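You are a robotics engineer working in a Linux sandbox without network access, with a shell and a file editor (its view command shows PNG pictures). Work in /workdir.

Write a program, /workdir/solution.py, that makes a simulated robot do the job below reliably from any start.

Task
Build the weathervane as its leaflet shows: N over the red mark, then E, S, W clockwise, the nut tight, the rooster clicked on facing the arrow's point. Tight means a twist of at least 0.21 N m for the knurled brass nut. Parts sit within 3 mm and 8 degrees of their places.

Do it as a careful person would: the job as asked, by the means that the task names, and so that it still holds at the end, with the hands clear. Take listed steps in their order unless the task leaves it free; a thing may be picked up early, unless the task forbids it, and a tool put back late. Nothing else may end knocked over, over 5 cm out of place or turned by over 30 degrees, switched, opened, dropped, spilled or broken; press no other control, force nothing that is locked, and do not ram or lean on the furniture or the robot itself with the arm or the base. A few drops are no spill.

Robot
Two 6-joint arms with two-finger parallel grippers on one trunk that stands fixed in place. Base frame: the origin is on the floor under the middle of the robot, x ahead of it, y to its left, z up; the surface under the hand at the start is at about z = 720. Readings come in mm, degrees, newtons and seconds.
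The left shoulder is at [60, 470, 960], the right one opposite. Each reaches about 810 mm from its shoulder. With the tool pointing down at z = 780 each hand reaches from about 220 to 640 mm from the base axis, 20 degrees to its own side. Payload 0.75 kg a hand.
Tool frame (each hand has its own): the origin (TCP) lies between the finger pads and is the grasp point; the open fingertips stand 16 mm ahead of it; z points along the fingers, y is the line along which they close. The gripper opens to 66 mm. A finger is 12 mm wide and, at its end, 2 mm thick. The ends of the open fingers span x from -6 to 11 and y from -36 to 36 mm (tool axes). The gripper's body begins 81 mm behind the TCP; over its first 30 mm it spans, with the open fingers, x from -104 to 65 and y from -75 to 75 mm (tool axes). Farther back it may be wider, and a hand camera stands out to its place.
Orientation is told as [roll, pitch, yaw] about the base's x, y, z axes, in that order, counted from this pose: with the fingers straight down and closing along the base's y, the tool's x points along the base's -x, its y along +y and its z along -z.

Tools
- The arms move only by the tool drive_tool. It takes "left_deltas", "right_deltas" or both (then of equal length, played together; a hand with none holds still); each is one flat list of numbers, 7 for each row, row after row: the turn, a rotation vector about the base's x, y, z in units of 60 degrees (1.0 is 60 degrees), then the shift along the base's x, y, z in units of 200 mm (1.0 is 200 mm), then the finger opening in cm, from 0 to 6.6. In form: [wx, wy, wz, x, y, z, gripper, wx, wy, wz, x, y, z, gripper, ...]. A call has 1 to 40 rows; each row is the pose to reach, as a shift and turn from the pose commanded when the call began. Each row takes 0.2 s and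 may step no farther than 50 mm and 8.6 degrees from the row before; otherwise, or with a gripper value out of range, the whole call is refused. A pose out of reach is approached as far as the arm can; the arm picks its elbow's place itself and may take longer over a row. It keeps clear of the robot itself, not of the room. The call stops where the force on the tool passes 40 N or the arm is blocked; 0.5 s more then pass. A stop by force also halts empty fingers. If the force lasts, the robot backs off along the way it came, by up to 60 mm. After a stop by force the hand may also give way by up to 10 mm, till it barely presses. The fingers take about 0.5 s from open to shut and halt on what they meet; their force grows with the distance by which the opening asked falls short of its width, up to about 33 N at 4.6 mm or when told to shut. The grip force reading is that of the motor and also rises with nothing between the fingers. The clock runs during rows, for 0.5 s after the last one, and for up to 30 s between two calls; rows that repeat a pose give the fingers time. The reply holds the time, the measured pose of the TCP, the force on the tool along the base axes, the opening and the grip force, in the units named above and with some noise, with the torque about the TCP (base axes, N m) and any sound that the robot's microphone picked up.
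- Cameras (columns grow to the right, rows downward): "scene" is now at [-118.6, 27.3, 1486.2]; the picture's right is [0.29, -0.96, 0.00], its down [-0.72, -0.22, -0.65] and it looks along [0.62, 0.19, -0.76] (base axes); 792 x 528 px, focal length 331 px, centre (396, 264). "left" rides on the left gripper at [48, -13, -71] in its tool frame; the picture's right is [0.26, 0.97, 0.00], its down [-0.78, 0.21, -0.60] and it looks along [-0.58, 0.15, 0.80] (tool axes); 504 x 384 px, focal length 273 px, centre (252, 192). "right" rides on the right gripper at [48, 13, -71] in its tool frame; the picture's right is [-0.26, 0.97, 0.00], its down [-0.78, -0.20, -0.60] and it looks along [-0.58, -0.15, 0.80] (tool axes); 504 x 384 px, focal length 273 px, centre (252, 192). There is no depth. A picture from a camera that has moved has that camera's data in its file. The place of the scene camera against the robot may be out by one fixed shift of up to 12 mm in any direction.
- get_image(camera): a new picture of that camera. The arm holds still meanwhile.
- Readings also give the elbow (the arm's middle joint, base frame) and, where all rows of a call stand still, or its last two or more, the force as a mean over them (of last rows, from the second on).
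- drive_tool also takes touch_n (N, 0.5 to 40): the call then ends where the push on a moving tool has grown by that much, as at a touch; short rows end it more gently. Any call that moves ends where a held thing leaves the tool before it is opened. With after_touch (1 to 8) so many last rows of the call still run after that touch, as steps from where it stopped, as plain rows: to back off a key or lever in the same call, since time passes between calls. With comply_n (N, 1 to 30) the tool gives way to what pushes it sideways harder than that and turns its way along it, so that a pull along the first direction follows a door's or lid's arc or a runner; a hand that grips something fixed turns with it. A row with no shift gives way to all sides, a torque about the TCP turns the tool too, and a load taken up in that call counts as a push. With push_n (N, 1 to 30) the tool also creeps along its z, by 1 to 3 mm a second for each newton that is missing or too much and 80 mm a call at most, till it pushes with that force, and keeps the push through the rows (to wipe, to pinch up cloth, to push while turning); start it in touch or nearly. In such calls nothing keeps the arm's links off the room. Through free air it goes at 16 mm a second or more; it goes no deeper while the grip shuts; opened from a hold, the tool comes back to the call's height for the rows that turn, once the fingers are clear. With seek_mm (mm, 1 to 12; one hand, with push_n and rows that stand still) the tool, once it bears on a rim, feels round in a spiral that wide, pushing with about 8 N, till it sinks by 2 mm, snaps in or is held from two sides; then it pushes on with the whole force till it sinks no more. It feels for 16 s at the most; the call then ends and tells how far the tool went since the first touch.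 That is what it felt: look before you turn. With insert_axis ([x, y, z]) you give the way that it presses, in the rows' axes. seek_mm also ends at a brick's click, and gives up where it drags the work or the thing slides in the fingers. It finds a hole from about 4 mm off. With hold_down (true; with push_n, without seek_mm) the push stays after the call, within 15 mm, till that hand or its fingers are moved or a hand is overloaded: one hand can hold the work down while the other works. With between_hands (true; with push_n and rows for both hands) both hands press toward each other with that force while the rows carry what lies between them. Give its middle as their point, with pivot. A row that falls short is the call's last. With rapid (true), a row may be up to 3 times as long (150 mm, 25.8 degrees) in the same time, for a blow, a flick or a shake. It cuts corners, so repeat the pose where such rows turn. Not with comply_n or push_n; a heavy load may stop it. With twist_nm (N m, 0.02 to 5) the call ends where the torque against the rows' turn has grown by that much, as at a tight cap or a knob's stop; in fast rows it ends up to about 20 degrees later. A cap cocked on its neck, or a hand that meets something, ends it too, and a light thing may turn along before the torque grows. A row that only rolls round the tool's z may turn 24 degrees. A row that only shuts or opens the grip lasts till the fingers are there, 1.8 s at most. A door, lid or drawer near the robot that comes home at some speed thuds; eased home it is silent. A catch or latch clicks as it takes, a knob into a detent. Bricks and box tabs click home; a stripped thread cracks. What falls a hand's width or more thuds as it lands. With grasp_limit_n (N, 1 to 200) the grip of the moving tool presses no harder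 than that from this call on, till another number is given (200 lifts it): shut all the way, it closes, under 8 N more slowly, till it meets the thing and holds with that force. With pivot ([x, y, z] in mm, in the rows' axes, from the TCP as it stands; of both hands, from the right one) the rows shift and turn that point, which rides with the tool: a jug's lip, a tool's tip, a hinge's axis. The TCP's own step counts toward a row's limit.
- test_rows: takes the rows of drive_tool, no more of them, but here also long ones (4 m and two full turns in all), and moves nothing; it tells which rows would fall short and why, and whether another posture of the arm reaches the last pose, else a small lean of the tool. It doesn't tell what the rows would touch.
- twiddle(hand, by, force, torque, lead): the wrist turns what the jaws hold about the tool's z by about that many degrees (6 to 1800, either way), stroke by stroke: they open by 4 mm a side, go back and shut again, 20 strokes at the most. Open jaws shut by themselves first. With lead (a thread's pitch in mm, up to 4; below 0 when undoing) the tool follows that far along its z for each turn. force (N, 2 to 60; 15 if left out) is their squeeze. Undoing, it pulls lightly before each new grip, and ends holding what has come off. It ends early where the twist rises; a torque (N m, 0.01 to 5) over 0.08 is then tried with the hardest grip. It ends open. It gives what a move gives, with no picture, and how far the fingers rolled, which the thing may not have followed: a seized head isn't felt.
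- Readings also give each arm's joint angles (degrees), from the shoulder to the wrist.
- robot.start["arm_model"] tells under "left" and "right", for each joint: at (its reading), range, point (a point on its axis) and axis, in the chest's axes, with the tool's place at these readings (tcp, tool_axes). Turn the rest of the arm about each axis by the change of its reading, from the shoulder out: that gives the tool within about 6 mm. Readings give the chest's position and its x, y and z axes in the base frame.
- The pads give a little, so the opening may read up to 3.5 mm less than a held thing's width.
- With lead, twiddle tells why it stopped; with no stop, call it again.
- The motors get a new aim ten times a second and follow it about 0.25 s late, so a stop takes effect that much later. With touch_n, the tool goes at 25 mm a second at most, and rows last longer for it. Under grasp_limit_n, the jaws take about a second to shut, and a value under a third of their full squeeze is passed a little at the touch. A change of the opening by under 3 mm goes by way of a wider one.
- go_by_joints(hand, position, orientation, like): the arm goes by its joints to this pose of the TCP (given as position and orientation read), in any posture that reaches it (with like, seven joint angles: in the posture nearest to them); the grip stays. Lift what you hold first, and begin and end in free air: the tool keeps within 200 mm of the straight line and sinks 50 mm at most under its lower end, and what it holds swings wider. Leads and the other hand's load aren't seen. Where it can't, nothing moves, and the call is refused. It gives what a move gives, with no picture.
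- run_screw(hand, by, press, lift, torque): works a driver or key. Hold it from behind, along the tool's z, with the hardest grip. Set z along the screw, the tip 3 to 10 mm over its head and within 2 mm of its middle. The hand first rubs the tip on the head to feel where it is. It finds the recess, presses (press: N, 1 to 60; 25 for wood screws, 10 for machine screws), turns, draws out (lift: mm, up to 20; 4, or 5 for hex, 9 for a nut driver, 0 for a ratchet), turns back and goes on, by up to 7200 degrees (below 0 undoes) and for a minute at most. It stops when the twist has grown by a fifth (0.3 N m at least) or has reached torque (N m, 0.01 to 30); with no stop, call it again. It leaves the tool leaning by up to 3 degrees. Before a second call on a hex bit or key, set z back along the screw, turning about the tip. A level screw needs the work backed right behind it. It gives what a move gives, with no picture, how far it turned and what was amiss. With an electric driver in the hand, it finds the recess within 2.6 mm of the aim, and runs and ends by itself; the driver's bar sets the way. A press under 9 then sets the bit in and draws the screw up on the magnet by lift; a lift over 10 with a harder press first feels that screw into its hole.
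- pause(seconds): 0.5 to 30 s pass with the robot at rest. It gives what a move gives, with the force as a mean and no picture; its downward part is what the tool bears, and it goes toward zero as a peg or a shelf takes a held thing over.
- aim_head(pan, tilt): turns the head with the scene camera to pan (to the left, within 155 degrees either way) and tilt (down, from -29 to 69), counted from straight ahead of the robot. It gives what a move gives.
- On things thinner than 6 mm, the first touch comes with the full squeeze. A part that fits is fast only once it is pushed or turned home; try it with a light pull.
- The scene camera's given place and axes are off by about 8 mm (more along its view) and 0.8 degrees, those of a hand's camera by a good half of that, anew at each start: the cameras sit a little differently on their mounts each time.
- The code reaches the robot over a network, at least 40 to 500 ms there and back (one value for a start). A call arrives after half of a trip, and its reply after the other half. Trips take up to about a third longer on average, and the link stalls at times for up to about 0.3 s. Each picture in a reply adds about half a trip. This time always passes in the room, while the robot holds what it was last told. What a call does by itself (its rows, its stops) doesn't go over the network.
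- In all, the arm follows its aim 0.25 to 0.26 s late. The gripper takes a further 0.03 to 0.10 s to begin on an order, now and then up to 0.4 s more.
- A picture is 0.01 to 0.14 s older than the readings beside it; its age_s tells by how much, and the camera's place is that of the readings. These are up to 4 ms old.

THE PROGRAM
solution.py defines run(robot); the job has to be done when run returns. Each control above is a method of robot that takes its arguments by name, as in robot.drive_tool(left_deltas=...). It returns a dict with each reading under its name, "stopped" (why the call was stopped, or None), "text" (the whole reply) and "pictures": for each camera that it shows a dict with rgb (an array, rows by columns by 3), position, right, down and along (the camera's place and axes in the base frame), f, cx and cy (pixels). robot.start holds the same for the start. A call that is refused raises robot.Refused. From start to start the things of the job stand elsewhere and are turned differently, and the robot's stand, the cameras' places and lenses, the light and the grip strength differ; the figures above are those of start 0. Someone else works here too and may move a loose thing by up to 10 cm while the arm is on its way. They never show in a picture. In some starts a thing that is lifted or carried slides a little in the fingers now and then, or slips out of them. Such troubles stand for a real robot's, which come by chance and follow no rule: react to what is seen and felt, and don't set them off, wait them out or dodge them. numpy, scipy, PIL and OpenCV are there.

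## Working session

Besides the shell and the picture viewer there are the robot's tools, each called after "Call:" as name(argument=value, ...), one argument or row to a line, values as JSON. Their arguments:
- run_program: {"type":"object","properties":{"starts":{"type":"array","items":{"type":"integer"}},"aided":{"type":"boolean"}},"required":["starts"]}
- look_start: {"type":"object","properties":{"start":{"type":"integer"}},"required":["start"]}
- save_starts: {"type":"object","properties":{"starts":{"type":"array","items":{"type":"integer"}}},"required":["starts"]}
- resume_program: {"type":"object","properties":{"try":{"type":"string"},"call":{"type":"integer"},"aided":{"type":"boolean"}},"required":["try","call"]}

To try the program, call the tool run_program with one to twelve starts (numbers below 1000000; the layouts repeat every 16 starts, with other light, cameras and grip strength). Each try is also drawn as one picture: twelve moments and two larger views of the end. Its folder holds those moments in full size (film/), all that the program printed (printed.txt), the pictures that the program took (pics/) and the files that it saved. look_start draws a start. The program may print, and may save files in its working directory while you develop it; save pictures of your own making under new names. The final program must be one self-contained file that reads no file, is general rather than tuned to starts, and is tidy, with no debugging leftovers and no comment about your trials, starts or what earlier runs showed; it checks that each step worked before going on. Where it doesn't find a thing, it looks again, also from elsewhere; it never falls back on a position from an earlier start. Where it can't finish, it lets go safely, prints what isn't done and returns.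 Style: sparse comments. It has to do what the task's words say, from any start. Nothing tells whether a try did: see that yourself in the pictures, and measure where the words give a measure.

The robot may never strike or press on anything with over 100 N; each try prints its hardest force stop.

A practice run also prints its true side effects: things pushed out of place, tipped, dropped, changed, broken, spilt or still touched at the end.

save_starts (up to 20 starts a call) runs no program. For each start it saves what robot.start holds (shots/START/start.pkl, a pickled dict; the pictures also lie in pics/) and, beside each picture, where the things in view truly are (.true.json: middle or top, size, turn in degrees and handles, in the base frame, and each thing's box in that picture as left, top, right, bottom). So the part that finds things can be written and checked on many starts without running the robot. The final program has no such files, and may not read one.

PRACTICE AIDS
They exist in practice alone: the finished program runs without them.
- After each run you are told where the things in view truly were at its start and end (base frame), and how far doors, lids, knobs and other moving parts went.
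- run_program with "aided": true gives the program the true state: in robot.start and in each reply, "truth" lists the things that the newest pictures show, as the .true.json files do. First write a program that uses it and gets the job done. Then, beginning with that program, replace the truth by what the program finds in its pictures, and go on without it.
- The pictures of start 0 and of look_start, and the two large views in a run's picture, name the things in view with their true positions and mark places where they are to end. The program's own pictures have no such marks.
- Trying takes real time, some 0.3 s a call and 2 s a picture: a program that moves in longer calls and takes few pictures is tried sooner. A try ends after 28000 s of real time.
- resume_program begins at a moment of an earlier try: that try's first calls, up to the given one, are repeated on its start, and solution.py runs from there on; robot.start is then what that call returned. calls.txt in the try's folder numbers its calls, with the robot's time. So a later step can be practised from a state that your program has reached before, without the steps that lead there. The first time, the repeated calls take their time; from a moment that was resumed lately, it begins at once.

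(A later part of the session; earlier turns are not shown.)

```bash
cd /workdir; cat dev/p3*.py dev/p4*.py dev/p5*.py
```

```text
# ---------------------------------------------------------------- edge fitting

BINS = 8


def camera_pose(picture):
    u, _, vt = np.linalg.svd(np.c_[picture["right"], picture["down"], picture["along"]])
    return frame(picture["position"], u @ vt)


class View:
    """One picture with the gradient maps that the fitting needs."""

    def __init__(self, picture):
        self.rgb = np.ascontiguousarray(picture["rgb"])
        self.f = float(picture["f"])
        self.centre = np.array([picture["cx"], picture["cy"]]) - 0.5
        self.size = np.array(self.rgb.shape[1::-1])
        self.told = camera_pose(picture)
        smooth = cv2.GaussianBlur(self.rgb.astype(np.float32), (0, 0), 0.7)
        gain = 140 / (cv2.GaussianBlur(smooth.mean(2), (0, 0), 2.5)[..., None] + 40)
        self.gx = cv2.Scharr(smooth, -1, 1, 0) * gain / 32
        self.gy = cv2.Scharr(smooth, -1, 0, 1) * gain / 32
        self.maps = {}

    def project(self, points):
        return points[..., :2] / np.maximum(points[..., 2:], 1.0) * self.f + self.centre

    def rays(self, pixels):
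        flat = (np.asarray(pixels, float) - self.centre) / self.f
        return np.concatenate([flat, np.ones_like(flat[..., :1])], -1)

    def holds(self, pixels, border=3):
        return ((pixels > border) & (pixels < self.size - 1 - border)).all(-1)

    def sample(self, image, pixels):
        pixels = pixels.astype(np.float32)
        return cv2.remap(image, pixels[..., 0], pixels[..., 1], cv2.INTER_LINEAR, borderMode=cv2.BORDER_REPLICATE)

    def response(self, reach):
        """For each edge direction, how clearly such an edge runs within reach of each pixel."""
        if reach not in self.maps:
            xx, yy, xy = ((a * b).sum(2) for a, b in ((self.gx, self.gx), (self.gy, self.gy), (self.gx, self.gy)))
            total = xx + yy + 60
            disc = cv2.getStructuringElement(cv2.MORPH_ELLIPSE, (2 * reach - 1, 2 * reach - 1))
            maps = []
            for a in np.arange(BINS) * 2 * np.pi / BINS:
                agree = np.maximum(0, ((xx - yy) * float(np.cos(a)) + xy * float(2 * np.sin(a))) / total) ** 2
                maps.append(cv2.GaussianBlur(cv2.dilate(agree, disc), (0, 0), 0.5 * reach + 0.2))
            maps = np.array(maps)
            self.maps[reach] = (120 * (maps - 0.5 * np.roll(maps, BINS // 2, 0))).astype(np.int8)
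        return self.maps[reach]

    def crossings(self, pixels, normals, reach, keep=3):
        """The clearest edges along each normal: their offsets and their weights."""
        steps = np.arange(-reach - 1, reach + 1.1, 0.5)
        tangents = normals[:, ::-1] * (-1, 1)
        line = pixels[:, None] + steps[:, None] * normals[:, None]
        gx, gy = (sum(self.sample(g, line + k * tangents[:, None]) for k in (-1.2, 0, 1.2)) / 3
                  for g in (self.gx, self.gy))
        nx, ny = normals.T[:, :, None, None]
        power = ((gx * nx + gy * ny) ** 2).sum(2) - 2 * ((gy * nx - gx * ny) ** 2).sum(2)
        s = np.sqrt(np.maximum(power, 0)).astype(np.float32)
        rival = cv2.dilate(s, np.ones((1, 13), np.uint8))[:, 1:-1]
        before, here, after = s[:, :-2], s[:, 1:-1], s[:, 2:]
        weight = (here > before) * (here >= after) * here ** 2 / (here ** 2 + 20) * np.sqrt(here / (rival + 1e-6))
        offset = steps[1:-1] + 0.25 * (before - after) / np.minimum(before - 2 * here + after, -1e-6)
        best = np.argsort(-weight, 1)[:, :keep]
        weight = np.take_along_axis(weight, best, 1)
        return np.where(weight > 0, np.take_along_axis(offset, best, 1), 0), weight


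class Trace:
    """The edge points of a shape that show in a view; pose and covers are in the camera's frame."""

    def __init__(self, view, shape, pose, covers=(), most=400):
        self.view = view
        i, contour = shape.outline(inv(pose)[:3, 3])
        points = apply(pose, shape.points[i])
        length = np.linalg.norm(view.project(apply(pose, shape.points[i] + shape.along[i])) - view.project(points), axis=1)
        weight = np.minimum(length, 12) * np.where(contour, 1.0, 0.6)
        shows = (points[:, 2] > 25) & view.holds(view.project(points))
        for other, where, margin in covers:
            if shows.any():
                back = inv(where)
                shows[shows] = ~other.hides(back[:3, 3], apply(back, points[shows]), margin)
        self.length = weight[shows].sum()
        self.share = self.length / (weight.sum() + 1e-9)
        i, weight = i[shows], weight[shows]
        if len(i) > most:
            picks = np.searchsorted(np.cumsum(weight), (np.arange(most) + 0.5) * self.length / most)
            picks, weight = np.unique(picks, return_counts=True)
            i = i[picks]
        self.index, self.points, self.along = i, shape.points[i], shape.along[i]
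        self.weight = weight / (weight.sum() + 1e-9)

    def at(self, pose):
        """Pixels, edge normals, and the pixels' rates under a small motion in the shape's frame."""
        points = apply(pose, self.points)
        pixels = self.view.project(points)
        normals = unit(self.view.project(apply(pose, self.points + 0.1 * self.along)) - pixels)[:, ::-1] * (1, -1)
        depth = np.maximum(points[:, 2], 1.0)[:, None, None]
        rate = (pose[:2, :3] - points[:, :2, None] / depth * pose[2, :3]) * self.view.f / depth
        return pixels, normals, np.concatenate([rate, np.cross(self.points[:, None], rate)], 2)

    def agreement(self, pixels, normals, reach, every=1):
        maps = self.view.response(reach)
        bins = np.round(np.arctan2(normals[::every, 1], normals[::every, 0]) / np.pi * BINS).astype(int) % BINS
        at = np.clip(np.round(pixels).astype(int), 0, self.view.size - 1)
        return maps[bins, at[..., 1], at[..., 0]] @ self.weight[::every] / (120 * self.weight[::every].sum())


class Fit:
    """A measured pose, the information in it, and the share of the edges that were found."""

    def __init__(self, pose, information, score, merit, trace):
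        self.pose, self.information, self.score, self.merit, self.trace = pose, information, score, merit, trace


def polish(trace, prior, root, z, reaches):
    """Pulls the edge points onto the picture's edges; the pose is prior @ twist(root @ z)."""
    trust = trace.weight * np.clip(trace.length / 12, 3, 60) / 0.5 ** 2
    for reach, widths in reaches:
        pixels, normals, rate = trace.at(prior @ twist(root @ z))
        J = np.einsum("ni,nij->nj", normals, rate)
        A = J @ root
        offsets, weights = trace.view.crossings(pixels, normals, reach)
        step = np.zeros(6)
        for width in widths:
            like = weights * np.exp(-0.5 * ((offsets - (A @ step)[:, None]) / width) ** 2)
            belief = like / (like.sum(1, keepdims=True) + 0.15) * trust[:, None] / max(1, width) ** 2
            step = np.linalg.solve(A.T * belief.sum(1) @ A + np.eye(6), A.T @ (belief * offsets).sum(1) - z)
        z = z + step
    score = (weights * np.exp(-0.5 * (offsets - (A @ step)[:, None]) ** 2)).max(1) @ trace.weight
    merit = score * np.clip(trace.length / 5, 10, 80) - 0.5 * z @ z
    return z, Fit(prior @ twist(root @ z), J.T * belief.sum(1) @ J, score, merit, trace)


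def measure(view, shape, prior, covariance, covers=()):
    """The pose near the prior at which the shape's edges fit the view best, or None if it doesn't show."""
    trace = Trace(view, shape, prior, covers, 240)
    if trace.length < 25:
        return None
    values, vectors = np.linalg.eigh(covariance)
    root = vectors * np.sqrt(np.maximum(values, 1e-12))
    pixels, normals, rate = trace.at(prior)
    flow = rate @ root
    doubt = np.sqrt((flow ** 2).sum((1, 2)) @ trace.weight)
    starts = np.zeros((1, 6))
    if doubt > 1.5:
        rng = np.random.default_rng(0)
        cloud = rng.normal(size=(int(np.clip(25 * doubt ** 2, 400, 4000)), 6)) * 1.3
        metric = np.einsum("n,nij,nik->jk", trace.weight, flow, flow)
        for reach in (4, 4, 2, 2, 1) if doubt > 5 else (2, 2, 1):
            moved = pixels[::2] + np.tensordot(cloud, flow[::2], (1, 2))
            value = 60 * trace.agreement(moved, normals, reach, 2) - 0.5 * (cloud ** 2).sum(1)
            leaders = []
            for _ in range(16):
                leaders.append(cloud[value.argmax()])
                apart = cloud - leaders[-1]
                value[((apart @ metric) * apart).sum(1) < (reach + 0.5) ** 2] = -1e9
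            jitter = np.linalg.cholesky(np.linalg.inv(metric / (0.55 * reach) ** 2 + 4 * np.eye(6)))
            cloud = np.r_[leaders, np.repeat(leaders, 40, 0) + rng.normal(size=(640, 6)) @ jitter.T]
        starts = np.r_[starts, leaders[:4]]
    z, _ = max((polish(trace, prior, root, z, [(4, (2, 1.4, 1)), (2, (1, 0.8))]) for z in starts),
               key=lambda found: found[1].merit)
    trace = Trace(view, shape, prior @ twist(root @ z), covers)
    if trace.length < 25:
        return None
    return polish(trace, prior, root, z, [(3, (1.2, 1, 0.8)), (2, (0.8, 0.7, 0.7))])[1]


# ---------------------------------------------------------------- kinematics

SIDES = {"left": 1, "right": -1}
LOW = np.array([-170.0, -100, 22, -170, -100, -170])
HIGH = np.array([170.0, 68, 170, 170, 120, 170])
UPPER, FOREARM, HAND = (59.55, 0, 300), 300.0, 199.75
FLANGE = shift(HAND, 0, 0) @ ry(90)
AXES = (2, 1, 1, 0, 1, 0)


def links(q):
    """The frame behind each joint, and the tool's, seen from the shoulder."""
    frames = [rz(q[0])]
    for step in (ry(q[1]), shift(*UPPER) @ ry(q[2] - 90), shift(FOREARM, 0, 0) @ rx(q[3]), ry(q[4]), rx(q[5]), FLANGE):
        frames.append(frames[-1] @ step)
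    return frames


def joint_rates(frames):
    axes = np.array([T[:3, k] for T, k in zip(frames, AXES)])
    return np.r_[np.cross([T[:3, 3] for T in frames[:6]], axes).T, axes.T] * DEG


def joints_for(tools):
    """Elbow-up joint angles for tool poses seen from the shoulder; NaN where out of reach."""
    x, y, z = np.moveaxis(tools[..., :3, 3] - HAND * tools[..., :3, 2], -1, 0)
    upper, slant = np.hypot(UPPER[0], UPPER[2]), np.arctan2(UPPER[0], UPPER[2])
    cosine = (x * x + y * y + z * z - upper ** 2 - FOREARM ** 2) / (2 * upper * FOREARM)
    bend, turn = np.arccos(np.where(np.abs(cosine) < 1, cosine, np.nan)), np.arctan2(y, x)
    lift = np.arctan2(np.hypot(x, y), z) - np.arctan2(FOREARM * np.sin(bend), upper + FOREARM * cosine)
    c, s, up, out = (v[..., None] for v in (np.cos(turn), np.sin(turn), np.cos(lift + bend), np.sin(lift + bend)))
    X, Y, Z = np.moveaxis(tools[..., :3, :3], -2, 0)
    radial, across = c * X + s * Y, c * Y - s * X
    ahead, above = out * radial + up * Z, out * Z - up * radial
    wrist = np.arctan2(across[..., 2], -above[..., 2]), np.arccos(np.clip(ahead[..., 2], -1, 1)), np.arctan2(ahead[..., 1], -ahead[..., 0])
    return np.degrees(np.stack([turn, lift - slant, bend + slant, *wrist], -1))


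def strain(q):
    """How awkward postures are: stretched out, near the wrist's dead point or near a limit."""
    over = np.maximum(((-999, -999, 45, -110, 35, -125) - q) / (1, 1, 15, 40, 12, 25), (q - (999, 999, 145, 110, 105, 125)) / (1, 1, 15, 40, 10, 25))
    return np.nan_to_num((np.maximum(over, 0) ** 2).sum(-1), nan=np.inf)


def pointing(bearing, tilt=0.0, roll=0.0):
    """Fingers down, then tilted toward the bearing."""
    return rz(bearing) @ ry(-tilt) @ rz(roll) @ ry(180)


def backed(tool, distance):
    return tool @ shift(0, 0, -distance)


def raised(pose, height):
    return shift(0, 0, height) @ pose


# ---------------------------------------------------------------- what is known, and how well

class Belief:
    """A Kalman filter over the errors of the arms, of the cameras and of all the parts' poses."""

    def __init__(self):
        self.nodes = []
        self.covariance = np.zeros((0, 0))

    def add(self, node, covariance):
        n = len(self.covariance)
        self.covariance = np.pad(self.covariance, (0, 6))
        self.covariance[n:, n:] = covariance
        self.nodes.append(node)
        return slice(n, n + 6)

    def between(self, viewer, node):
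        """The node's pose in the viewer's frame, and its rates under the state's errors."""
        pose = node.pose()
        if viewer is None:
            return pose, adjoint(inv(pose)) @ node.rates()
        return inv(viewer.pose()) @ pose, adjoint(inv(pose)) @ (node.rates() - viewer.rates())

    def predict(self, viewer, node):
        pose, H = self.between(viewer, node)
        return pose, H @ self.covariance @ H.T + 1e-9 * np.eye(6)

    def absorb(self, H, information, pull):
        across = self.covariance @ H.T
        gain = across @ np.linalg.inv(np.eye(len(H)) + information @ H @ across)
        self.covariance = self.covariance - gain @ information @ across.T
        self.covariance = (self.covariance + self.covariance.T) / 2
        step = gain @ pull
        for node in self.nodes:
            node.correct(step[node.slot])

    def observe(self, viewer, node, fit, noise):
        """Takes in a fit that was made with this belief as its prior."""
        pose, H = self.between(viewer, node)
        prior = H @ self.covariance @ H.T + 1e-9 * np.eye(6)
        offset = untwist(inv(pose) @ fit.pose)
        soften = np.linalg.inv(np.eye(6) + fit.information @ noise)
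        self.absorb(H, soften @ fit.information, soften @ (fit.information @ offset + np.linalg.solve(prior, offset)))

    def expect(self, viewer, node, pose, covariance):
        """Takes in that the node stands at this pose in the viewer's frame."""
        now, H = self.between(viewer, node)
        information = np.linalg.inv(covariance)
        self.absorb(H, information, information @ untwist(inv(now) @ pose))


class Node:
    """A frame whose pose in its parent (None: the room) is uncertain."""

    def __init__(self, belief, parent, local, covariance):
        self.belief, self.parent, self.local = belief, parent, local
        self.slot = belief.add(self, covariance)

    def pose(self):
        return self.local if self.parent is None else self.parent.pose() @ self.local

    def own_rates(self):
        return adjoint(self.pose())

    def rates(self):
        J = np.zeros((6, len(self.belief.covariance))) if self.parent is None else self.parent.rates()
        J[:, self.slot] = self.own_rates()
        return J

    def correct(self, step):
        self.local = self.local @ twist(step)

    def loosen(self, covariance):
        self.belief.covariance[self.slot, self.slot] += covariance

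    def fade(self, kept, covariance):
        self.belief.covariance[self.slot] *= kept
        self.belief.covariance[:, self.slot] *= kept
        self.loosen((1 - kept ** 2) * covariance)

    def put(self, parent, local, covariance):
        self.parent, self.local = parent, local
        self.fade(0.0, covariance)

    def attach(self, parent):
        self.local, H = self.belief.between(parent, self)
        self.parent = parent
        P = self.belief.covariance
        P[self.slot] = H @ P
        P[:, self.slot] = P @ H.T

    def rides(self, other):
        return self.parent is other or (self.parent is not None and self.parent.rides(other))


class Joints(Node):
    """An arm's six joints, whose readings are off by fixed angles."""

    def __init__(self, belief, parent):
        super().__init__(belief, parent, np.eye(4), np.diag(np.array([0.8, 0.8, 0.8, 2.6, 2.6, 2.6]) ** 2))
        self.offsets = np.zeros(6)
        self.read(np.zeros(6))

    def read(self, q):
        self.q = q
        self.frames = links(q + self.offsets)
        self.local = self.frames[-1]

    def own_rates(self):
        return adjoint(self.parent.pose()) @ joint_rates(self.frames)

    def correct(self, step):
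        self.offsets = self.offsets + step
        self.read(self.q)


# ---------------------------------------------------------------- one arm

OPEN = 66.0
FLEX = spread(0.45, 0.45, 0.12, 0.12)
FRICTION = np.array([0.17, 1.1, 0.42, 0.13, 0.22, 0.2])
SOFTNESS = np.array([0.0, 0.2, 0.09, 0.4, 0.2, 0.0])
MASSES = ((1, 0.79, (20, 0, 207)), (2, 0.32, (105, 0, 0)), (3, 0.41, (-50, 0, 0)), (4, 0.12, (46, 0, 0)), (5, 0.6, (100, 0, 10)))


class Trouble(Exception):
    """A step didn't work out."""


def sag(q):
    """How far the arm's own weight bends each joint, in degrees."""
    frames = links(q)
    rates, torque = joint_rates(frames) / DEG, np.zeros(6)
    for link, mass, centre in MASSES:
        x, y, _ = apply(frames[link], centre)
        torque[:link + 1] -= (mass * 9.81e-3 * (rates[2] + rates[3] * y - rates[4] * x))[:link + 1]
    return SOFTNESS * torque


class Arm:
    def __init__(self, rig, side):
        self.rig, self.side, self.sign = rig, side, SIDES[side]
        self.mirror = np.array([-1, 1, 1, -1, 1, -1]) if side == "left" else np.ones(6)
        self.origin = shift(60, 470 * self.sign, 960)
        start = rig.robot.start
        self.mount = inv(self.told(start)) @ camera_pose(start["pictures"][side])
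        self.stand = Node(rig.belief, rig.trunk, self.origin, spread(3, 2, 0.3, 0.1))
        self.joints = Joints(rig.belief, self.stand)
        self.flange = Node(rig.belief, self.joints, np.eye(4), spread(0.6, 0.6, 0.2, 0.2))
        self.tool = Node(rig.belief, self.flange, np.eye(4), FLEX)
        self.camera = Node(rig.belief, self.tool, self.mount, spread(3, 4.5, 0.5, 0.5))
        self.home = np.array([-20.0 * self.sign, -25, 100, 0, 85, -20.0 * self.sign])
        self.asked = self.opening = self.gripped = OPEN
        self.way, self.bias, self.band = np.zeros(6), np.zeros(6), FRICTION.copy()
        self.aim = self.wanted = self.held = self.plan = None
        self.note(start)

    def told(self, reply):
        roll, pitch, yaw = reply[self.side + "_orientation"]
        return shift(*reply[self.side + "_position"]) @ rz(yaw) @ ry(pitch) @ rx(roll) @ ry(180)

    def note(self, reply):
        self.reply, self.opening = reply, reply[self.side + "_opening"]
        self.note_pose(self.told(reply), np.delete(reply[self.side + "_joint angles"], 2) * self.mirror, 0.05)

    def note_pose(self, told, q, doubt):
        """Joint angles from the tool's pose, which is read more finely than they are."""
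        weights = np.array([1, 1, 1, 1500, 1500, 1500]) / 0.05
        guess = q
        for _ in range(2):
            frames = links(q)
            A = adjoint(inv(frames[-1])) @ joint_rates(frames) * weights[:, None]
            miss = untwist(inv(self.origin @ frames[-1]) @ told) * weights
            q = q + np.linalg.solve(A.T @ A + np.eye(6) / doubt ** 2, A.T @ miss + (guess - q) / doubt ** 2)
        self.tool.fade(np.exp(-np.linalg.norm(q - self.joints.q) / 25), FLEX)
        self.joints.read(q)

    @property
    def q(self):
        return self.joints.q

    def frames(self, q):
        """Where the links and the tool truly are at these readings."""
        stand = self.stand.pose()
        frames = [stand @ T for T in links(q + self.joints.offsets)]
        return frames[:6] + [frames[6] @ self.flange.local @ self.tool.local]

    def solve(self, tools):
        """The joint readings at which the tool truly has these poses; NaN where out of reach."""
        q = joints_for(inv(self.stand.pose()) @ np.asarray(tools) @ inv(self.flange.local @ self.tool.local)) - self.joints.offsets
        return np.where(((q > LOW) & (q < HIGH)).all(-1, keepdims=True), q, np.nan)

    def line(self, poses, step):
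        """Joint angles along straight lines through the poses, or None if the arm can't keep to them."""
        tools = [poses[0]]
        for a, b in zip(poses, poses[1:]):
            distance, angle = apart(a, b)
            tools += blend(a, b, int(max(distance / step, angle / 4)) + 1)
        path = self.solve(tools)
        return path if (np.abs(np.diff(path, axis=0)) < 8 + step).all() else None

    def skin(self, frames, opening):
        fingers = [FINGER_SKIN[s] + (0, s * opening / 2, 0) for s in (-1, 1)]
        return np.r_[apply(frames[6], np.concatenate(fingers + [BODY_SKIN[self.sign]])), apply(frames[2], LIMB_SKIN)]

    def solids(self, q=None):
        frames = self.frames(self.q if q is None else q)
        fingers = [(shapes[s], frames[6] @ shift(0, s * self.opening / 2, 0)) for shapes in (FINGERS, KNUCKLES) for s in (-1, 1)]
        return fingers + [(HOUSING, frames[6]), (LIMB, frames[2])]

    def anchor(self):
        """Commands the present pose outright, so that the commanded pose is known again."""
        self.aim = self.origin @ links(self.q - sag(self.q))[-1]
        angles = Rotation.from_matrix((self.aim @ ry(180))[:3, :3]).as_euler("xyz", degrees=True)
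        self.way[:], self.bias[:], self.wanted = 0, 0, self.q
        self.rig.call("go_by_joints", hand=self.side, position=self.aim[:3, 3].tolist(), orientation=angles.tolist(),
                      like=[float(a) for a in self.reply[self.side + "_joint angles"]])

    def send(self, aims, **options):
        for k in range(0, len(aims), 40):
            rows = [np.r_[rotvec(T @ inv(self.aim)) / DEG / 60, (T - self.aim)[:3, 3] / 200, self.asked / 10] for T in aims[k:k + 40]]
            reply = self.rig.call("drive_tool", **{self.side + "_deltas": np.ravel(rows).tolist()}, **options)
            self.aim = aims[k + len(rows) - 1]
            if reply["stopped"]:
                self.anchor()
            self.check_hold()
            if reply["stopped"]:
                return False
        return True

    def check_hold(self):
        if self.held and self.opening < self.gripped - max(2.5, 0.25 * self.gripped):
            part, self.held = self.held, None
            part.lose()
            raise Trouble("the %s slipped out of the %s hand" % (part.name, self.side))

    def follow(self, path, free=True, hold=1, **options):
        """Drives through joint angles, commanding beyond them by each joint's sag and friction."""
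        aims, q = [self.aim], self.q if free else self.wanted
        for goal in path:
            self.way = np.clip(self.way + (goal - q) / 0.06, -1, 1)
            self.bias *= np.exp(-np.linalg.norm(goal - q) / 60)
            aim = self.origin @ links(goal - sag(goal) - self.bias + self.band * self.way)[-1]
            distance, angle = apart(aims[-1], aim)
            aims += blend(aims[-1], aim, int(max(distance / 48, angle / 8.3)) + 1)
            q = goal
        self.wanted = q
        if not self.send(aims[1:] + aims[-1:] * hold, **options):
            return False
        if free:
            miss = np.clip(self.q - q, -0.6, 0.6)
            self.bias += 0.5 * miss
            self.band = np.clip(self.band - 0.12 * miss * self.way, 0.7 * FRICTION, 1.4 * FRICTION)
        return True

    def swing(self, waypoints):
        path = [self.q]
        for q in waypoints:
            tools = [links(p)[-1] for p in np.linspace(path[-1], q, 7)]
            count = 6 * max(max(d / 32, a / 7) for d, a in map(apart, tools, tools[1:]))
            path += [*np.linspace(path[-1], q, int(max(count, np.abs(q - path[-1]).max() / 9)) + 2)[1:], q]
        return self.follow(path[1:-1])

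    def slide(self, *poses, step=8.0, free=True):
        path = self.line([self.frames(self.q if free else self.wanted)[6], *poses], step)
        return path is not None and self.follow(path[1:], free)

    def settle(self, tool, point=(0, 0, 0), level=0.4, upright=1.5, tries=5):
        """Brings a point of the tool's frame to its place, mainly by the joints that stick least."""
        tolerance = np.array([level, level, upright, 1.0 * DEG, 1.0 * DEG, 1.0 * DEG])
        effort = np.array([1.0, 0.12, 0.2, 0.5, 1.0, 1.0])
        for _ in range(tries):
            frames = self.frames(self.q)
            here = apply(frames[6], point)
            miss = np.r_[apply(tool, point) - here, rotvec(tool @ inv(frames[6]))] / tolerance
            if max(np.hypot(*miss[:2]), np.abs(miss[2:]).max()) < 1:
                return True
            A, ease = adjoint(shift(*-here)) @ joint_rates(frames) / tolerance[:, None], effort
            for _ in range(3):
                step = ease * np.linalg.solve((A * ease).T @ (A * ease) + 0.35 * np.eye(6), (A * ease).T @ miss)
                ease = np.where((step * self.way < 0) & (FRICTION > 0.4), 0.3 * effort, ease)
            step[1:3] *= np.abs(step[1:3]) > np.where(step * self.way < 0, 0.15, 0.03)[1:3]
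            if np.abs(step).max() > 12 or not self.follow([self.q + step], hold=4):
                break
        return False

    def press(self, force, **options):
        """Lets the robot push the tool straight down by feel; rows that stand still keep it at that."""
        rows = [0, 0, 0, 0, 0, 0, self.asked / 10] * 2
        reply = self.rig.call("drive_tool", **{self.side + "_deltas": rows}, push_n=force, insert_axis=[0, 0, -1], **options)
        self.anchor()
        self.check_hold()

    def relax(self):
        """Stops pushing: commands the pose at which the arm now stands."""
        self.way[:] = 0
        self.follow([self.q])

    def grip(self, opening):
        self.asked = float(np.clip(opening, 0, OPEN))
        self.send([self.aim] * 2)
```

```bash
cd /workdir; cat dev/p6*.py dev/p7*.py
```

```text
# ---------------------------------------------------------------- both arms among the parts

FIT_NOISE = spread(0.15, 0.2, 0.2, 0.2)
SIGHT = unit((0.0, 0.25, 1.0))
LOOKOUTS = np.array([pointing(bearing, tilt, roll) for bearing in range(0, 360, 15) for tilt in range(0, 76, 15)
                     for roll in ((0, 180, 90, -90) if tilt else (0,))])
SWEEP = np.array([1, 1, 0.8, 0.4, 0.4, 0.2])
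DETOURS = ((50, 0, 0), (110, 0, 0), (0, 50, 0), (0, 120, 0), (0, 220, 30), (70, 90, 0), (0, 30, 90), (0, 150, 120))


class Part(Node):
    def __init__(self, belief, name):
        super().__init__(belief, None, np.eye(4), np.zeros((6, 6)))
        self.name, self.shape = name, SHAPES[name]
        self.known = self.built = False

    def set(self, parent, local, covariance):
        self.put(parent, local, covariance)
        self.known = True

    def lose(self):
        self.attach(None)
        self.known = self.built = False


class Room:
    """What one arm has to keep clear of, as things stand now or in a scene (poses by name)."""

    def __init__(self, rig, arm, scene=None, others=(None,)):
        self.arm = arm
        things = [(UNSEEN, rig.parts["board"].pose(), 0)] if rig.searching else []
        scene = scene or {p.name: p.pose() for p in rig.known() if not p.rides(arm.tool)}
        things += [(SHAPES[name], pose, 0) for name, pose in scene.items()]
        things += [(TRUNK_PLATE, np.eye(4), 5), (CLUTTER, scene["board"], 0)]
        things += [(shape, pose, 15) for q in others for shape, pose in rig.other(arm).solids(q)]
        self.things = [(shape, inv(pose), extra) for shape, pose, extra in things]
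        corners = [(apply(pose, shape.corners), extra) for shape, pose, extra in things]
        self.low = np.array([c.min(0) - extra for c, extra in corners])
        self.high = np.array([c.max(0) + extra for c, extra in corners])

    def gap(self, points, limit):
        low, high = points.min(0), points.max(0)
        limit = min(limit, low[2] - TABLE)
        for k in np.flatnonzero(((low < self.high + limit) & (high > self.low - limit)).all(1)):
            shape, back, extra = self.things[k]
            limit = shape.gap(apply(back, points), limit + extra) - extra
        return limit

    def arm_gap(self, q, opening, limit, load=None):
        frames = self.arm.frames(q)
        limit = self.gap(self.arm.skin(frames, opening), limit)
        return limit if load is None else self.gap(apply(frames[6], load), limit)

    def route(self, goal, margin):
        """Postures by way of which the arm gets to the goal with the margin kept, or None."""
        arm = self.arm
        load = None if arm.held is None else apply(arm.held.local, arm.held.shape.points[::3])
        opening = max(arm.opening, arm.asked)
        ends = [(arm.frames(q)[6], self.arm_gap(q, opening, margin + 2, load)) for q in (arm.q, goal)]

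        def clear(q):
            tool = arm.frames(q)[6]
            need = min(margin, *(gap - 2 + margin / 150 * apart(tool, end)[0] for end, gap in ends))
            return self.arm_gap(q, opening, need, load) > need - 0.01

        stops = [arm.q, goal, arm.home]
        for q, (tool, _) in zip(stops[:2], ends):
            inward = unit((arm.origin - tool)[:3, 3] * (1, 1, 0))
            stops += [q - lift * np.eye(6)[1] for lift in (8, 18, 30, 45)]
            stops += list(arm.solve([shift(*inward * home) @ raised(backed(tool, back), up) for back, up, home in DETOURS]))
        stops = np.array([q for q in stops if (q > LOW).all()])
        lengths = np.linalg.norm((stops[:, None] - stops) * SWEEP, axis=2)
        costs, passed = lengths + 6, set()
        while True:
            before, chain = dijkstra(costs, indices=0, return_predecessors=True)[1], [1]
            while chain[-1] > 0:
                chain.append(before[chain[-1]])
            if chain[-1] < 0:
                return None
            for a, b in set(zip(chain, chain[1:])) - passed:
                way = np.linspace(stops[a], stops[b], int(lengths[a, b] / 2.5) + 3)
                if not all(clear(q) for k in (2, 0, 1, 3) for q in way[k::4]):
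                    costs[a, b] = costs[b, a] = np.inf
                    break
                passed.add((a, b))
            else:
                return list(stops[chain[-2::-1]])


class Rig:
    def __init__(self, robot):
        self.robot, self.belief = robot, Belief()
        self.trunk = Node(self.belief, None, np.eye(4), spread(0.01, 5, 0.3, 0.01))
        self.arms = [Arm(self, side) for side in SIDES]
        self.parts = {name: Part(self.belief, name) for name in SHAPES}
        self.searching, self.heard = False, ""

    def call(self, name, **arguments):
        reply = getattr(self.robot, name)(**arguments)
        self.heard += " ".join(line for line in reply["text"].splitlines() if line.startswith("heard"))
        for arm in self.arms:
            arm.note(reply)
        return reply

    def other(self, arm):
        return self.arms[arm is self.arms[0]]

    def known(self):
        return [part for part in self.parts.values() if part.known]

    def scene(self):
        return {part.name: part.pose() for part in self.known()}

    def covers(self, camera, *but):
        back = inv(camera)
        things = [(p.shape, p.pose(), 0.0 if p.name == "board" else 0.6) for p in self.known() if p not in but]
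        things += [(shape, pose, 1.2) for arm in self.arms for shape, pose in arm.solids()]
        return [(shape, back @ pose, margin) for shape, pose, margin in things]

    def snap(self, arm):
        view = View(self.robot.get_image(camera=arm.side)["pictures"][arm.side])
        arm.note_pose(view.told @ inv(arm.mount), arm.q, 0.3)
        return view

    def fit(self, camera, view, part, least=0.42, shape=None, share=0.0):
        """Fits a part (or a piece of it) near where it is expected, and believes a fit that is good enough."""
        shape = shape or part.shape
        centred = adjoint(shift(*shape.points.mean(0)))
        noise = centred @ FIT_NOISE @ centred.T
        prior, covariance = self.belief.predict(camera, part)
        found = measure(view, shape, prior, covariance + noise, self.covers(camera.pose(), part))
        if found is None or found.trace.share < share:
            return None
        if found.score > least:
            self.belief.observe(camera, part, found, noise)
        return found

    def fit_fingers(self, arm, view):
        fingers = Shape([FINGERS[s].solids[0] + (0, s * arm.opening / 2, 0) for s in (-1, 1)],
                        [(WINDOWS[s] + (0, s * arm.opening / 2, 0), (0, -s, 0)) for s in (-1, 1)], 1.0)
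        prior, covariance = self.belief.predict(arm.camera, arm.tool)
        found = measure(view, fingers, prior, covariance + 4 * FIT_NOISE)
        if found and found.score > 0.5:
            self.belief.observe(arm.camera, arm.tool, found, 4 * FIT_NOISE)
        return found

    def travel(self, arm, goal):
        """Swings the arm to a posture, around whatever stands in the way."""
        if np.isnan(goal).any():
            raise Trouble("the %s arm can't reach there" % arm.side)
        room = Room(self, arm)
        way = room.route(goal, 30) or room.route(goal, 15) or room.route(goal, 5)
        if way is None:
            raise Trouble("the %s arm has no clear way" % arm.side)
        if not arm.swing(way):
            raise Trouble("the %s arm was stopped on its way" % arm.side)

    def park(self, arm):
        if np.abs(arm.q - arm.home).max() > 5:
            self.travel(arm, arm.home)

    def viewpoints(self, arm, points, distances, wish, but=(), others=(None,)):
        """Postures from which the hand's camera sees the points, best first; wish rates lines of sight."""
        room, mount = Room(self, arm, others=others), arm.camera.local
        sights = np.tile(LOOKOUTS[:, :3, :3] @ mount[:3, :3] @ SIGHT, (len(distances), 1))
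        rank = np.repeat(np.arange(len(distances)), len(LOOKOUTS))
        eyes = np.mean(points, 0) - np.array(distances)[rank, None] * sights
        tools = np.tile(LOOKOUTS, (len(distances), 1, 1))
        tools[:, :3, 3] = eyes - tools[:, :3, :3] @ mount[:3, 3]
        postures = arm.solve(tools)
        costs = 0.4 * strain(postures) + wish(sights) + 0.7 * rank + np.nan_to_num(np.abs(postures - arm.q).max(1)) / 150
        things = [(p.shape, inv(p.pose())) for p in self.known() if p not in but]
        things += [(shape, inv(pose)) for shape, pose in self.other(arm).solids()]
        checked = np.zeros(len(costs), bool)
        while np.isfinite(costs.min()):
            k = costs.argmin()
            if checked[k]:
                costs[k] = np.inf
                yield postures[k]
            elif room.arm_gap(postures[k], OPEN, 22) < 22:
                costs[k] = np.inf
            else:
                hidden = np.any([shape.hides(apply(back, eyes[k]), apply(back, points), -0.3) for shape, back in things], 0)
                costs[k], checked[k] = costs[k] + 6 * hidden.mean(), True

    def face(self, arm, *arguments, **options):
        """Brings the hand's camera to the best viewpoint that it can get to."""
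        arm.asked = OPEN
        for q in islice(self.viewpoints(arm, *arguments, **options), 4):
            way = Room(self, arm).route(q, 25)
            if way:
                return arm.swing(way)
        return False


# ---------------------------------------------------------------- choosing grips and places

PAD = np.array([2.5, 0.0, 9.0])
FLIP, ACROSS, QUARTERS, ROUND = (0, 180), (90, 270), (0, 90, 180, 270), tuple(range(0, 360, 15))
HOLDS = {
    # where the pads go (x, z), the part's width there, its turns against the hand, a cost
    "base": [(0, 47, 7.8, QUARTERS, 0), (0, 65, 7.8, QUARTERS, 1.5)],
    "cupola": [(0, 34, 56, QUARTERS, 0)],
    "roof": [(0, 30, 22, QUARTERS, 0)],
    "large ball": [(0, 16, 36, ROUND, 0)],
    "cross": [(0, 16.5, 24, QUARTERS, 0)],
    "small ball": [(0, 12, 27, ROUND, 0)],
    "nut": [(0, 11, 27.5, ROUND, 0)],
    "N": [(0, 37, 5, FLIP, 0), (0, 41, 27, ACROSS, 3)],
    "E": [(0, 37, 5, FLIP, 0), (0, 47, 24.4, ACROSS, 3)],
    "S": [(0, 37, 5, FLIP, 0), (0, 43, 26, ACROSS, 4)],
    "W": [(0, 37, 5, FLIP, 0), (0, 49, 37.4, ACROSS, 3)],
    "arrow": [(0, 13, 18, (0, 15, -15, 30, -30, 180, 165, 195, 150, 210), 0), (0, 32.5, 5.5, ROUND, 4)]
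             + [(x, 19, 5, FLIP, 2 + abs(x) / 25) for x in (-50, -25, 25, 50, 72)],
    "rooster": [(0, 48, 6.5, FLIP, 0), (0, 58, 6.5, FLIP, 1.5)],
}
SYMMETRY = {name: HOLDS[name][0][3] for name in ("cupola", "roof", "large ball", "cross", "small ball", "nut", "W")} | {"block": FLIP}
STACK = {"cupola": 20, "roof": 72, "large ball": 106, "cross": 134, "small ball": 150, "nut": 170}
NUT_LOOSE, ARROW_SEAT, ROOSTER_SEAT, PIN, TAB = 176.0, 188.0, 23.0, 11.0, 12.0
SLOTS = {name: rz(turn) @ shift(SLOT_RADIUS, 0, 16 - TAB) @ rz(facing)
         for name, turn, facing in zip(LETTERS, (-90, 180, 90, 0), (180, 180, 0, 0))}
ORDER = [*STACK, *LETTERS, "arrow", "rooster"]
BULK = {"base": [(57, 57, 0, 20), (4, 4, 0, 205)], "cupola": [(28, 28, 20, 72)], "roof": [(36, 36, 72, 85), (18, 18, 85, 106)],
        "large ball": [(17, 17, 106, 134)], "cross": [(77, 7, 134, 150)], "W": [(83, 3, 150, 188)]}
RELAY = 6.0


def alike(name, pose):
    """The poses in which the part looks the same as in this one."""
    return pose @ np.array([rz(turn) for turn in SYMMETRY.get(name, (0,))])


def needs(name):
    """The parts that have to be on before this one."""
    return list(STACK) if name in LETTERS else ORDER[:ORDER.index(name)]


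def place(name):
    """Where the leaflet shows a part, seen from the base."""
    if name in LETTERS:
        return raised(SLOTS[name], STACK["cross"])
    return shift(0, 0, STACK.get(name, ARROW_SEAT + ROOSTER_SEAT * (name == "rooster")))


def seat(name, scene):
    """Where a part has to go, given how the part that carries it stands."""
    if name in LETTERS:
        return scene["cross"] @ rz(90 * round(wrap(heading(scene["base"]) - heading(scene["cross"])) / 90)) @ SLOTS[name]
    return raised(scene["arrow"], ROOSTER_SEAT) if name == "rooster" else scene["base"] @ place(name)


def gates(name):
    """The heights over its place at which a part meets something that it has to slip onto or into."""
    if name in LETTERS or name == "rooster":
        return [PIN if name == "rooster" else TAB]
    height = place(name)[2, 3]
    return [top - height for top in (ROD_TOP, LEDGE) if top > height]


def foreseen(scene, site, name):
    """The scene with the base on the site and everything mounted that comes before this part."""
    return {**scene, "base": site, **{done: site @ place(done) for done in ORDER[:ORDER.index(name)]}}


def over_nut(base, height, turn=0.0):
    """The tool's pose that holds the nut from above with its bottom at this height."""
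    return base @ raised(rz(turn), height + 11 + PAD[2]) @ ry(180)


class Plan:
    """One way to take a part and bring it to a goal; grip is the tool's pose in the part's frame."""

    def __init__(self, arm, grip, width, goal):
        self.arm, self.grip, self.width, self.goal = arm, grip, width, goal
        self.opening = min(OPEN, width + 13)


@cache
def grips_for(name):
    """All the tool poses in which the part can be held, with their widths and costs."""
    rows = []
    for x, z, width, turns, cost in HOLDS[name]:
        fingers = np.concatenate([FINGER_SKIN[s] + (0, s * (width / 2 + 0.8), 0) for s in (-1, 1)])
        for turn, tilt in product(turns, range(-80, 81, 5)):
            inset = 12 * np.sign(tilt) * (name == "cupola")
            grip = shift(x, 0, z) @ rz(turn) @ shift(-inset, 0, 0) @ pointing(0, tilt) @ shift(*-PAD)
            if SHAPES[name].gap(apply(grip, fingers), 1) > 0:
                rows.append((grip, width, cost + (tilt / 40) ** 2 + 0.3 * (tilt < 0)))
    return [np.array(column) for column in zip(*rows)]


def awkward(arm, tools, rise=30):
    return strain(arm.solve([tools, backed(tools, 45), raised(tools, rise)])).max(0)


class Planner:
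    """Searches arms, grips and goals for the least awkward way that is in reach and clear."""

    def __init__(self, rig, name, scene, rise=30):
        self.arms, self.name, self.start, self.rise, self.memo = rig.arms, name, scene[name], rise, {}
        rest = {other: pose for other, pose in scene.items() if other != name}
        self.rooms = {arm: Room(rig, arm, rest, others=()) for arm in rig.arms}
        self.grips, self.widths, self.costs = grips_for(name)

    def tight(self, arm, tools, opening, part_pose=None):
        """A cost for how closely the hand passes things along a line of tool poses."""
        path = arm.line(tools, 16)
        if path is None:
            return np.inf
        gap, room, count = 14, self.rooms[arm], 2 * len(FINGER_SKIN[1])
        for q in path:
            points = arm.skin(arm.frames(q), opening)
            gap = min(gap, room.gap(points[count:], gap + 2) - 2)
            gap = min(gap, 4 * room.gap(points[:count], 4)) if gap >= 3 else gap
            if part_pose is not None and gap >= 3:
                points, shape = apply(inv(part_pose), points), SHAPES[self.name]
                gap = min(gap, shape.gap(points[count:], gap), 8 * shape.gap(points[:count], 2))
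            if gap < 3:
                return np.inf
        return ((14 - gap) / 6) ** 2 + 0.3 * strain(path).max()

    def end_cost(self, plan, taking):
        """A cost for coming to the part with open fingers and lifting it, or for lowering it and leaving."""
        pose, rise = (self.start, 30) if taking else (plan.goal, self.rise)
        arm, tool = plan.arm, pose @ plan.grip
        key = arm, plan.width, (tool[:3].round(2) + 0.0).tobytes()
        if key not in self.memo:
            cost = self.tight(arm, [tool, backed(tool, 45)], plan.opening, pose)
            self.memo[key] = cost if cost == np.inf else cost + self.tight(arm, [tool, raised(tool, rise)], plan.width)
        return self.memo[key]

    def best(self, goals, most=30.0, extra=0.0):
        """The cheapest plan to any of the goals (poses of the part), or None."""
        costs = np.array([self.costs + awkward(arm, self.start @ self.grips) + awkward(arm, goals[:, None] @ self.grips, self.rise)
                          for arm in self.arms])
        costs += np.reshape(extra, (-1, 1))
        stage = np.zeros(costs.shape, int)
        while costs.min() < most:
            a, g, k = np.unravel_index(costs.argmin(), costs.shape)
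            plan = Plan(self.arms[a], self.grips[k], self.widths[k], goals[g])
            if stage[a, g, k] == 2:
                plan.cost = costs[a, g, k]
                return plan
            entries = (a, g, k) if stage[a, g, k] else (a, slice(None), k)
            costs[entries] += self.end_cost(plan, not stage[a, g, k]) - 0.3
            stage[entries] += 1
        return None


def mounting(rig, name, scene, most=30.0):
    """The arrow may go on pointing any way, as it can be turned on its pin afterwards."""
    planner, goal = Planner(rig, name, scene, gates(name)[0] + 20), seat(name, scene)
    if name == "arrow":
        return planner.best(np.array([goal @ rz(turn) for turn in ROUND]), most, 3.5 * np.sign(ROUND))
    return planner.best(alike(name, goal), most)


def crowding(name, points):
    """A cost for a hand's points, seen from the base, coming near what is mounted before this part."""
    before = ORDER[:ORDER.index(name)] + ["base"]
    x, y, z = np.abs(points[..., 0]), np.abs(points[..., 1]), points[..., 2]
    far, near = np.maximum(x, y), np.minimum(x, y)
    gap = np.min([np.maximum(np.maximum(far - a, near - b), np.maximum(low - z, z - high)).min(-1, initial=99)
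                  for part in BULK if part in before for a, b, low, high in BULK[part]], 0)
    return np.where(gap < 4, np.inf, (np.maximum(16 - gap, 0) / 6) ** 2)


def outlook(rig, name, scene, sites):
    """For each site of the base, roughly what it would cost to mount the part from where it lies."""
    planner = Planner(rig, name, {other: pose for other, pose in scene.items() if other not in ["base"] + ORDER[:ORDER.index(name)]})
    seats, backs, least = alike(name, place(name)), np.linalg.inv(sites), np.full(len(sites), np.inf)
    seats = seats[::len(seats) // 6 or 1]
    for arm in rig.arms:
        hand = np.concatenate([BODY_SKIN[arm.sign][::3], *(FINGER_SKIN[s][::8] + (0, 12 * s, 0) for s in (-1, 1))])
        hand = np.r_[hand, hand - (0, 0, 45)]
        costs = planner.costs + awkward(arm, planner.start @ planner.grips)
        picks = np.argsort(costs)[:(costs < (14 if name in LETTERS else RELAY)).sum()]
        for k in picks[::len(picks) // 20 or 1]:
            grip = planner.grips[k]
            cost = costs[k] + planner.end_cost(Plan(arm, grip, planner.widths[k], None), True)
            cost += crowding(name, apply(seats[0] @ grip, hand[:len(hand) // 2])) if name in LETTERS else 0
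            if cost < np.inf:
                cost = cost + awkward(arm, sites[:, None] @ seats @ grip, gates(name)[0] + 20).min(1)
                better, points = cost < least, apply(planner.start @ grip, hand)
                points = points[points[:, 2] < sites[0, 2, 3] + ROD_TOP + 15]
                cost = cost[better] + crowding(name, points @ backs[better, :3, :3].swapaxes(1, 2) + backs[better, None, :3, 3])
                least[better] = np.minimum(least[better], cost)
    return least


def board_spots(board, xs, ys):
    return apply(board, [(x, y, BOARD_TOP) for x in xs for y in ys])


def holder_points(board):
    return apply(board, np.concatenate([rect(28, 16, 21, x, y) for x, y in HOLDERS]))


def slab_gap(start, site, points):
    """How near the base's slab comes to the points while it slides to the site."""
    return min(np.abs(apply(inv(pose), points)[:, :2]).max(1).min() for pose in blend(start, site, 8)) - 57


def in_the_way(scene, site, name):
    points, base = apply(scene[name], SHAPES[name].points[::6]), scene["base"]
    return site is not base and slab_gap(base, site, points) < min(15, slab_gap(base, base, points) - 1)


def rate_sites(rig, scene):
    """Poses that the base can be slid to, and roughly what the job would cost there."""
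    base, board = scene["base"], scene["board"]
    loose = [name for name in ORDER if name in scene]
    spots = np.array([frame(p, base[:3, :3]) for p in [base[:3, 3], *board_spots(board, range(-180, 181, 20), range(-80, 81, 20))]])
    reach = np.min([strain(arm.solve(over_nut(spots, NUT_LOOSE + 35, turn))) for arm in rig.arms for turn in QUARTERS], 0)
    sites, costs = [], []
    for k, turn in product(np.flatnonzero(reach < 1.5), range(-60, 61, 15)):
        site = spots[k] @ rz(turn) if k or turn else base
        edge = (np.abs(apply(inv(board) @ site, rect(114, 114, 0))[:, :2]) - (270, 140)).max()
        if site is base or (edge < 12 and slab_gap(base, site, holder_points(board)) > 15):
            near = [name for name in loose if apart(scene[name], blend(base, site, 2)[0])[0] < 110 + SHAPES[name].radius + apart(base, site)[0] / 2]
            moved = [name for name in near if in_the_way(scene, site, name)]
            if len(moved) < 3:
                sites.append((site, moved))
                costs.append(3 * reach[k] + apart(base, site)[0] / 100 + abs(turn) / 90 + 2 * (site is not base))
    for name in set(loose) - {"arrow"} if sites else ():
        direct = np.minimum(outlook(rig, name, scene, np.array([site for site, _ in sites])), 30 if name in LETTERS else RELAY + 2)
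        costs += np.where([name in moved for _, moved in sites], RELAY + 2, direct)
    return [site for site, _ in sites], np.array(costs)


def free_poses(name, scene, site):
    """Poses on the board in which the part would stand clear of everything, with their costs."""
    shape, turns = SHAPES[name], SYMMETRY.get(name)
    others = [apply(pose, SHAPES[other].points[::5]) for other, pose in scene.items() if other not in (name, "board")]
    others += [holder_points(scene["board"])] + [apply(pose, SHAPES["base"].points[::12]) for pose in blend(scene["base"], site, 4)]
    tree = cKDTree(np.concatenate(others)[:, :2])
    yaws = (0,) if turns is ROUND else range(0, 90 if turns is QUARTERS else 360, 15 if turns is QUARTERS else 30)
    poses = np.array([frame(p) @ rz(yaw) for p in board_spots(scene["board"], range(-225, 226, 25), range(-100, 101, 25)) for yaw in yaws])
    outline = shape.points[::len(shape.points) // 40]
    gaps = tree.query(outline @ poses[:, :2, :3].swapaxes(1, 2) + poses[:, None, :2, 3])[0].min(1)
    distances = np.linalg.norm(poses[:, :2, 3] - site[:2, 3], axis=1)
    fine = (gaps > 20) & (distances > 100)
    return poses[fine], (np.maximum(50 - gaps, 0) / 20)[fine] ** 2 + (np.maximum(180 - distances, 0) / 35)[fine] ** 2


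def free_holders(name, scene):
    poses = np.array([scene["board"] @ shift(x, y, BOARD_TOP) @ rz(turn) for x, y in HOLDERS for turn in FLIP])
    return poses[[all(apart(pose, scene[other])[0] > 20 for other in scene if other != name) for pose in poses]]


def putting_down(rig, arm, scene):
    """A plan that puts what the hand holds on a free spot (a letter in a free holder), or None."""
    name, grip = arm.held.name, inv(arm.held.local)
    if name in LETTERS:
        poses = free_holders(name, scene)
        costs = np.zeros(len(poses))
    else:
        poses, costs = free_poses(name, scene, scene["base"])
        costs = np.repeat(costs, len(SYMMETRY.get(name, (0,))))
        poses = alike(name, poses[:, None]).reshape(-1, 4, 4)
    costs, planner = costs + awkward(arm, poses @ grip), Planner(rig, name, scene)
    plans = [Plan(arm, grip, arm.plan.width, poses[k]) for k in np.argsort(costs)[:200:1 + len(costs) // 500] if costs[k] < np.inf]
    return next((plan for plan in plans if planner.end_cost(plan, False) < np.inf), None)


def staging(rig, name, scene, site):
    """A plan that sets the part down on a spot from which it can be mounted on the site, or None."""
    turns = SYMMETRY.get(name)
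    poses, costs = free_poses(name, scene, site)
    grips, _, prices = (column[::5 if turns is ROUND else 2] for column in grips_for(name))
    first, second = [], []
    for arm in rig.arms:
        there = prices + awkward(arm, poses[:, None] @ grips)
        leaving = awkward(arm, alike(name, scene[name])[:, None] @ grips).min(0)
        first.append((there + leaving).min(1, initial=np.inf))
        second.append((there + awkward(arm, alike(name, site @ place(name))[:, None] @ grips, gates(name)[0] + 20).min(0)).min(1, initial=np.inf))
    costs += np.min(first, 0) + 1.5 * np.min(second, 0)
    planner = Planner(rig, name, scene)
    for _ in range(14 if len(poses) else 0):
        if costs.min() < np.inf:
            pose = poses[costs.argmin()]
            plan = planner.best(alike(name, pose), 16)
            if plan and mounting(rig, name, {**foreseen(scene, site, name), name: pose}, RELAY):
                return plan
            costs += 4 * (np.linalg.norm(poses[:, :2, 3] - pose[:2, 3], axis=1) < 40) * (poses[:, :2, 0] @ pose[:2, 0] > 0.8)
    return None


def shoving(rig, name, scene, goal):
    """A plan that slides or turns a part to the goal without lifting it, or None."""
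    plan = Planner(rig, name, scene, 10).best(goal[None])
    poses = [scene[name], *blend(scene[name], goal, 6)]
    return plan if plan and plan.arm.line([pose @ plan.grip for pose in poses], 16) is not None else None


def easiest_letter(rig, names, scene):
    plans = [(mounting(rig, name, scene), name) for name in names]
    return min(plans, key=lambda option: option[0].cost if option[0] else np.inf)


def rehearse(rig, scene, site):
    """What building on the site would cost, and which parts would first have to be set elsewhere."""
    scene, relays = dict(scene), []
    cleared = {name: pose for name, pose in scene.items() if name not in ORDER or not in_the_way(scene, site, name)}
    if site is not scene["base"] and not shoving(rig, "base", cleared, site):
        return 2000, []
    cost, ahead, letters = 0.0, foreseen(scene, site, "N"), [name for name in LETTERS if name in scene]
    while letters:
        plan, name = easiest_letter(rig, letters, ahead)
        if plan is None:
            return 1000 + 100 * len(letters), []
        cost, ahead[name] = cost + plan.cost + 3 * max(0, plan.cost - RELAY), plan.goal
        letters.remove(name)
    for name in [name for name in ORDER if name in scene and name not in LETTERS]:
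        plan = None if in_the_way(scene, site, name) else mounting(rig, name, foreseen(scene, site, name), 16)
        relay = staging(rig, name, scene, site) if plan is None or plan.cost > RELAY + 3 else None
        if relay:
            scene[name] = relay.goal
            relays.append(name)
        cost += RELAY + 2 if relay else plan.cost if plan else 100
    return cost, relays


def choose_site(rig, scene):
    """Where on the board to build, so that the arms can do every step, and which parts to move first."""
    (sites, costs), tried = rate_sites(rig, scene), []
    while len(tried) < min(len(sites), 14) and (len(tried) < 2 or min(tried)[0] > 45 + 3 * len(tried)):
        k = costs.argmin()
        cost, relays = rehearse(rig, scene, sites[k])
        tried.append((cost + 2 * (sites[k] is not scene["base"]), k, relays))
        costs += [8 * math.exp(-(d / 35) ** 2 - (a / 25) ** 2) for d, a in (apart(sites[k], site) for site in sites)]
    _, k, relays = min(tried, default=(0, None, []))
    return scene["base"] if k is None else sites[k], relays
```

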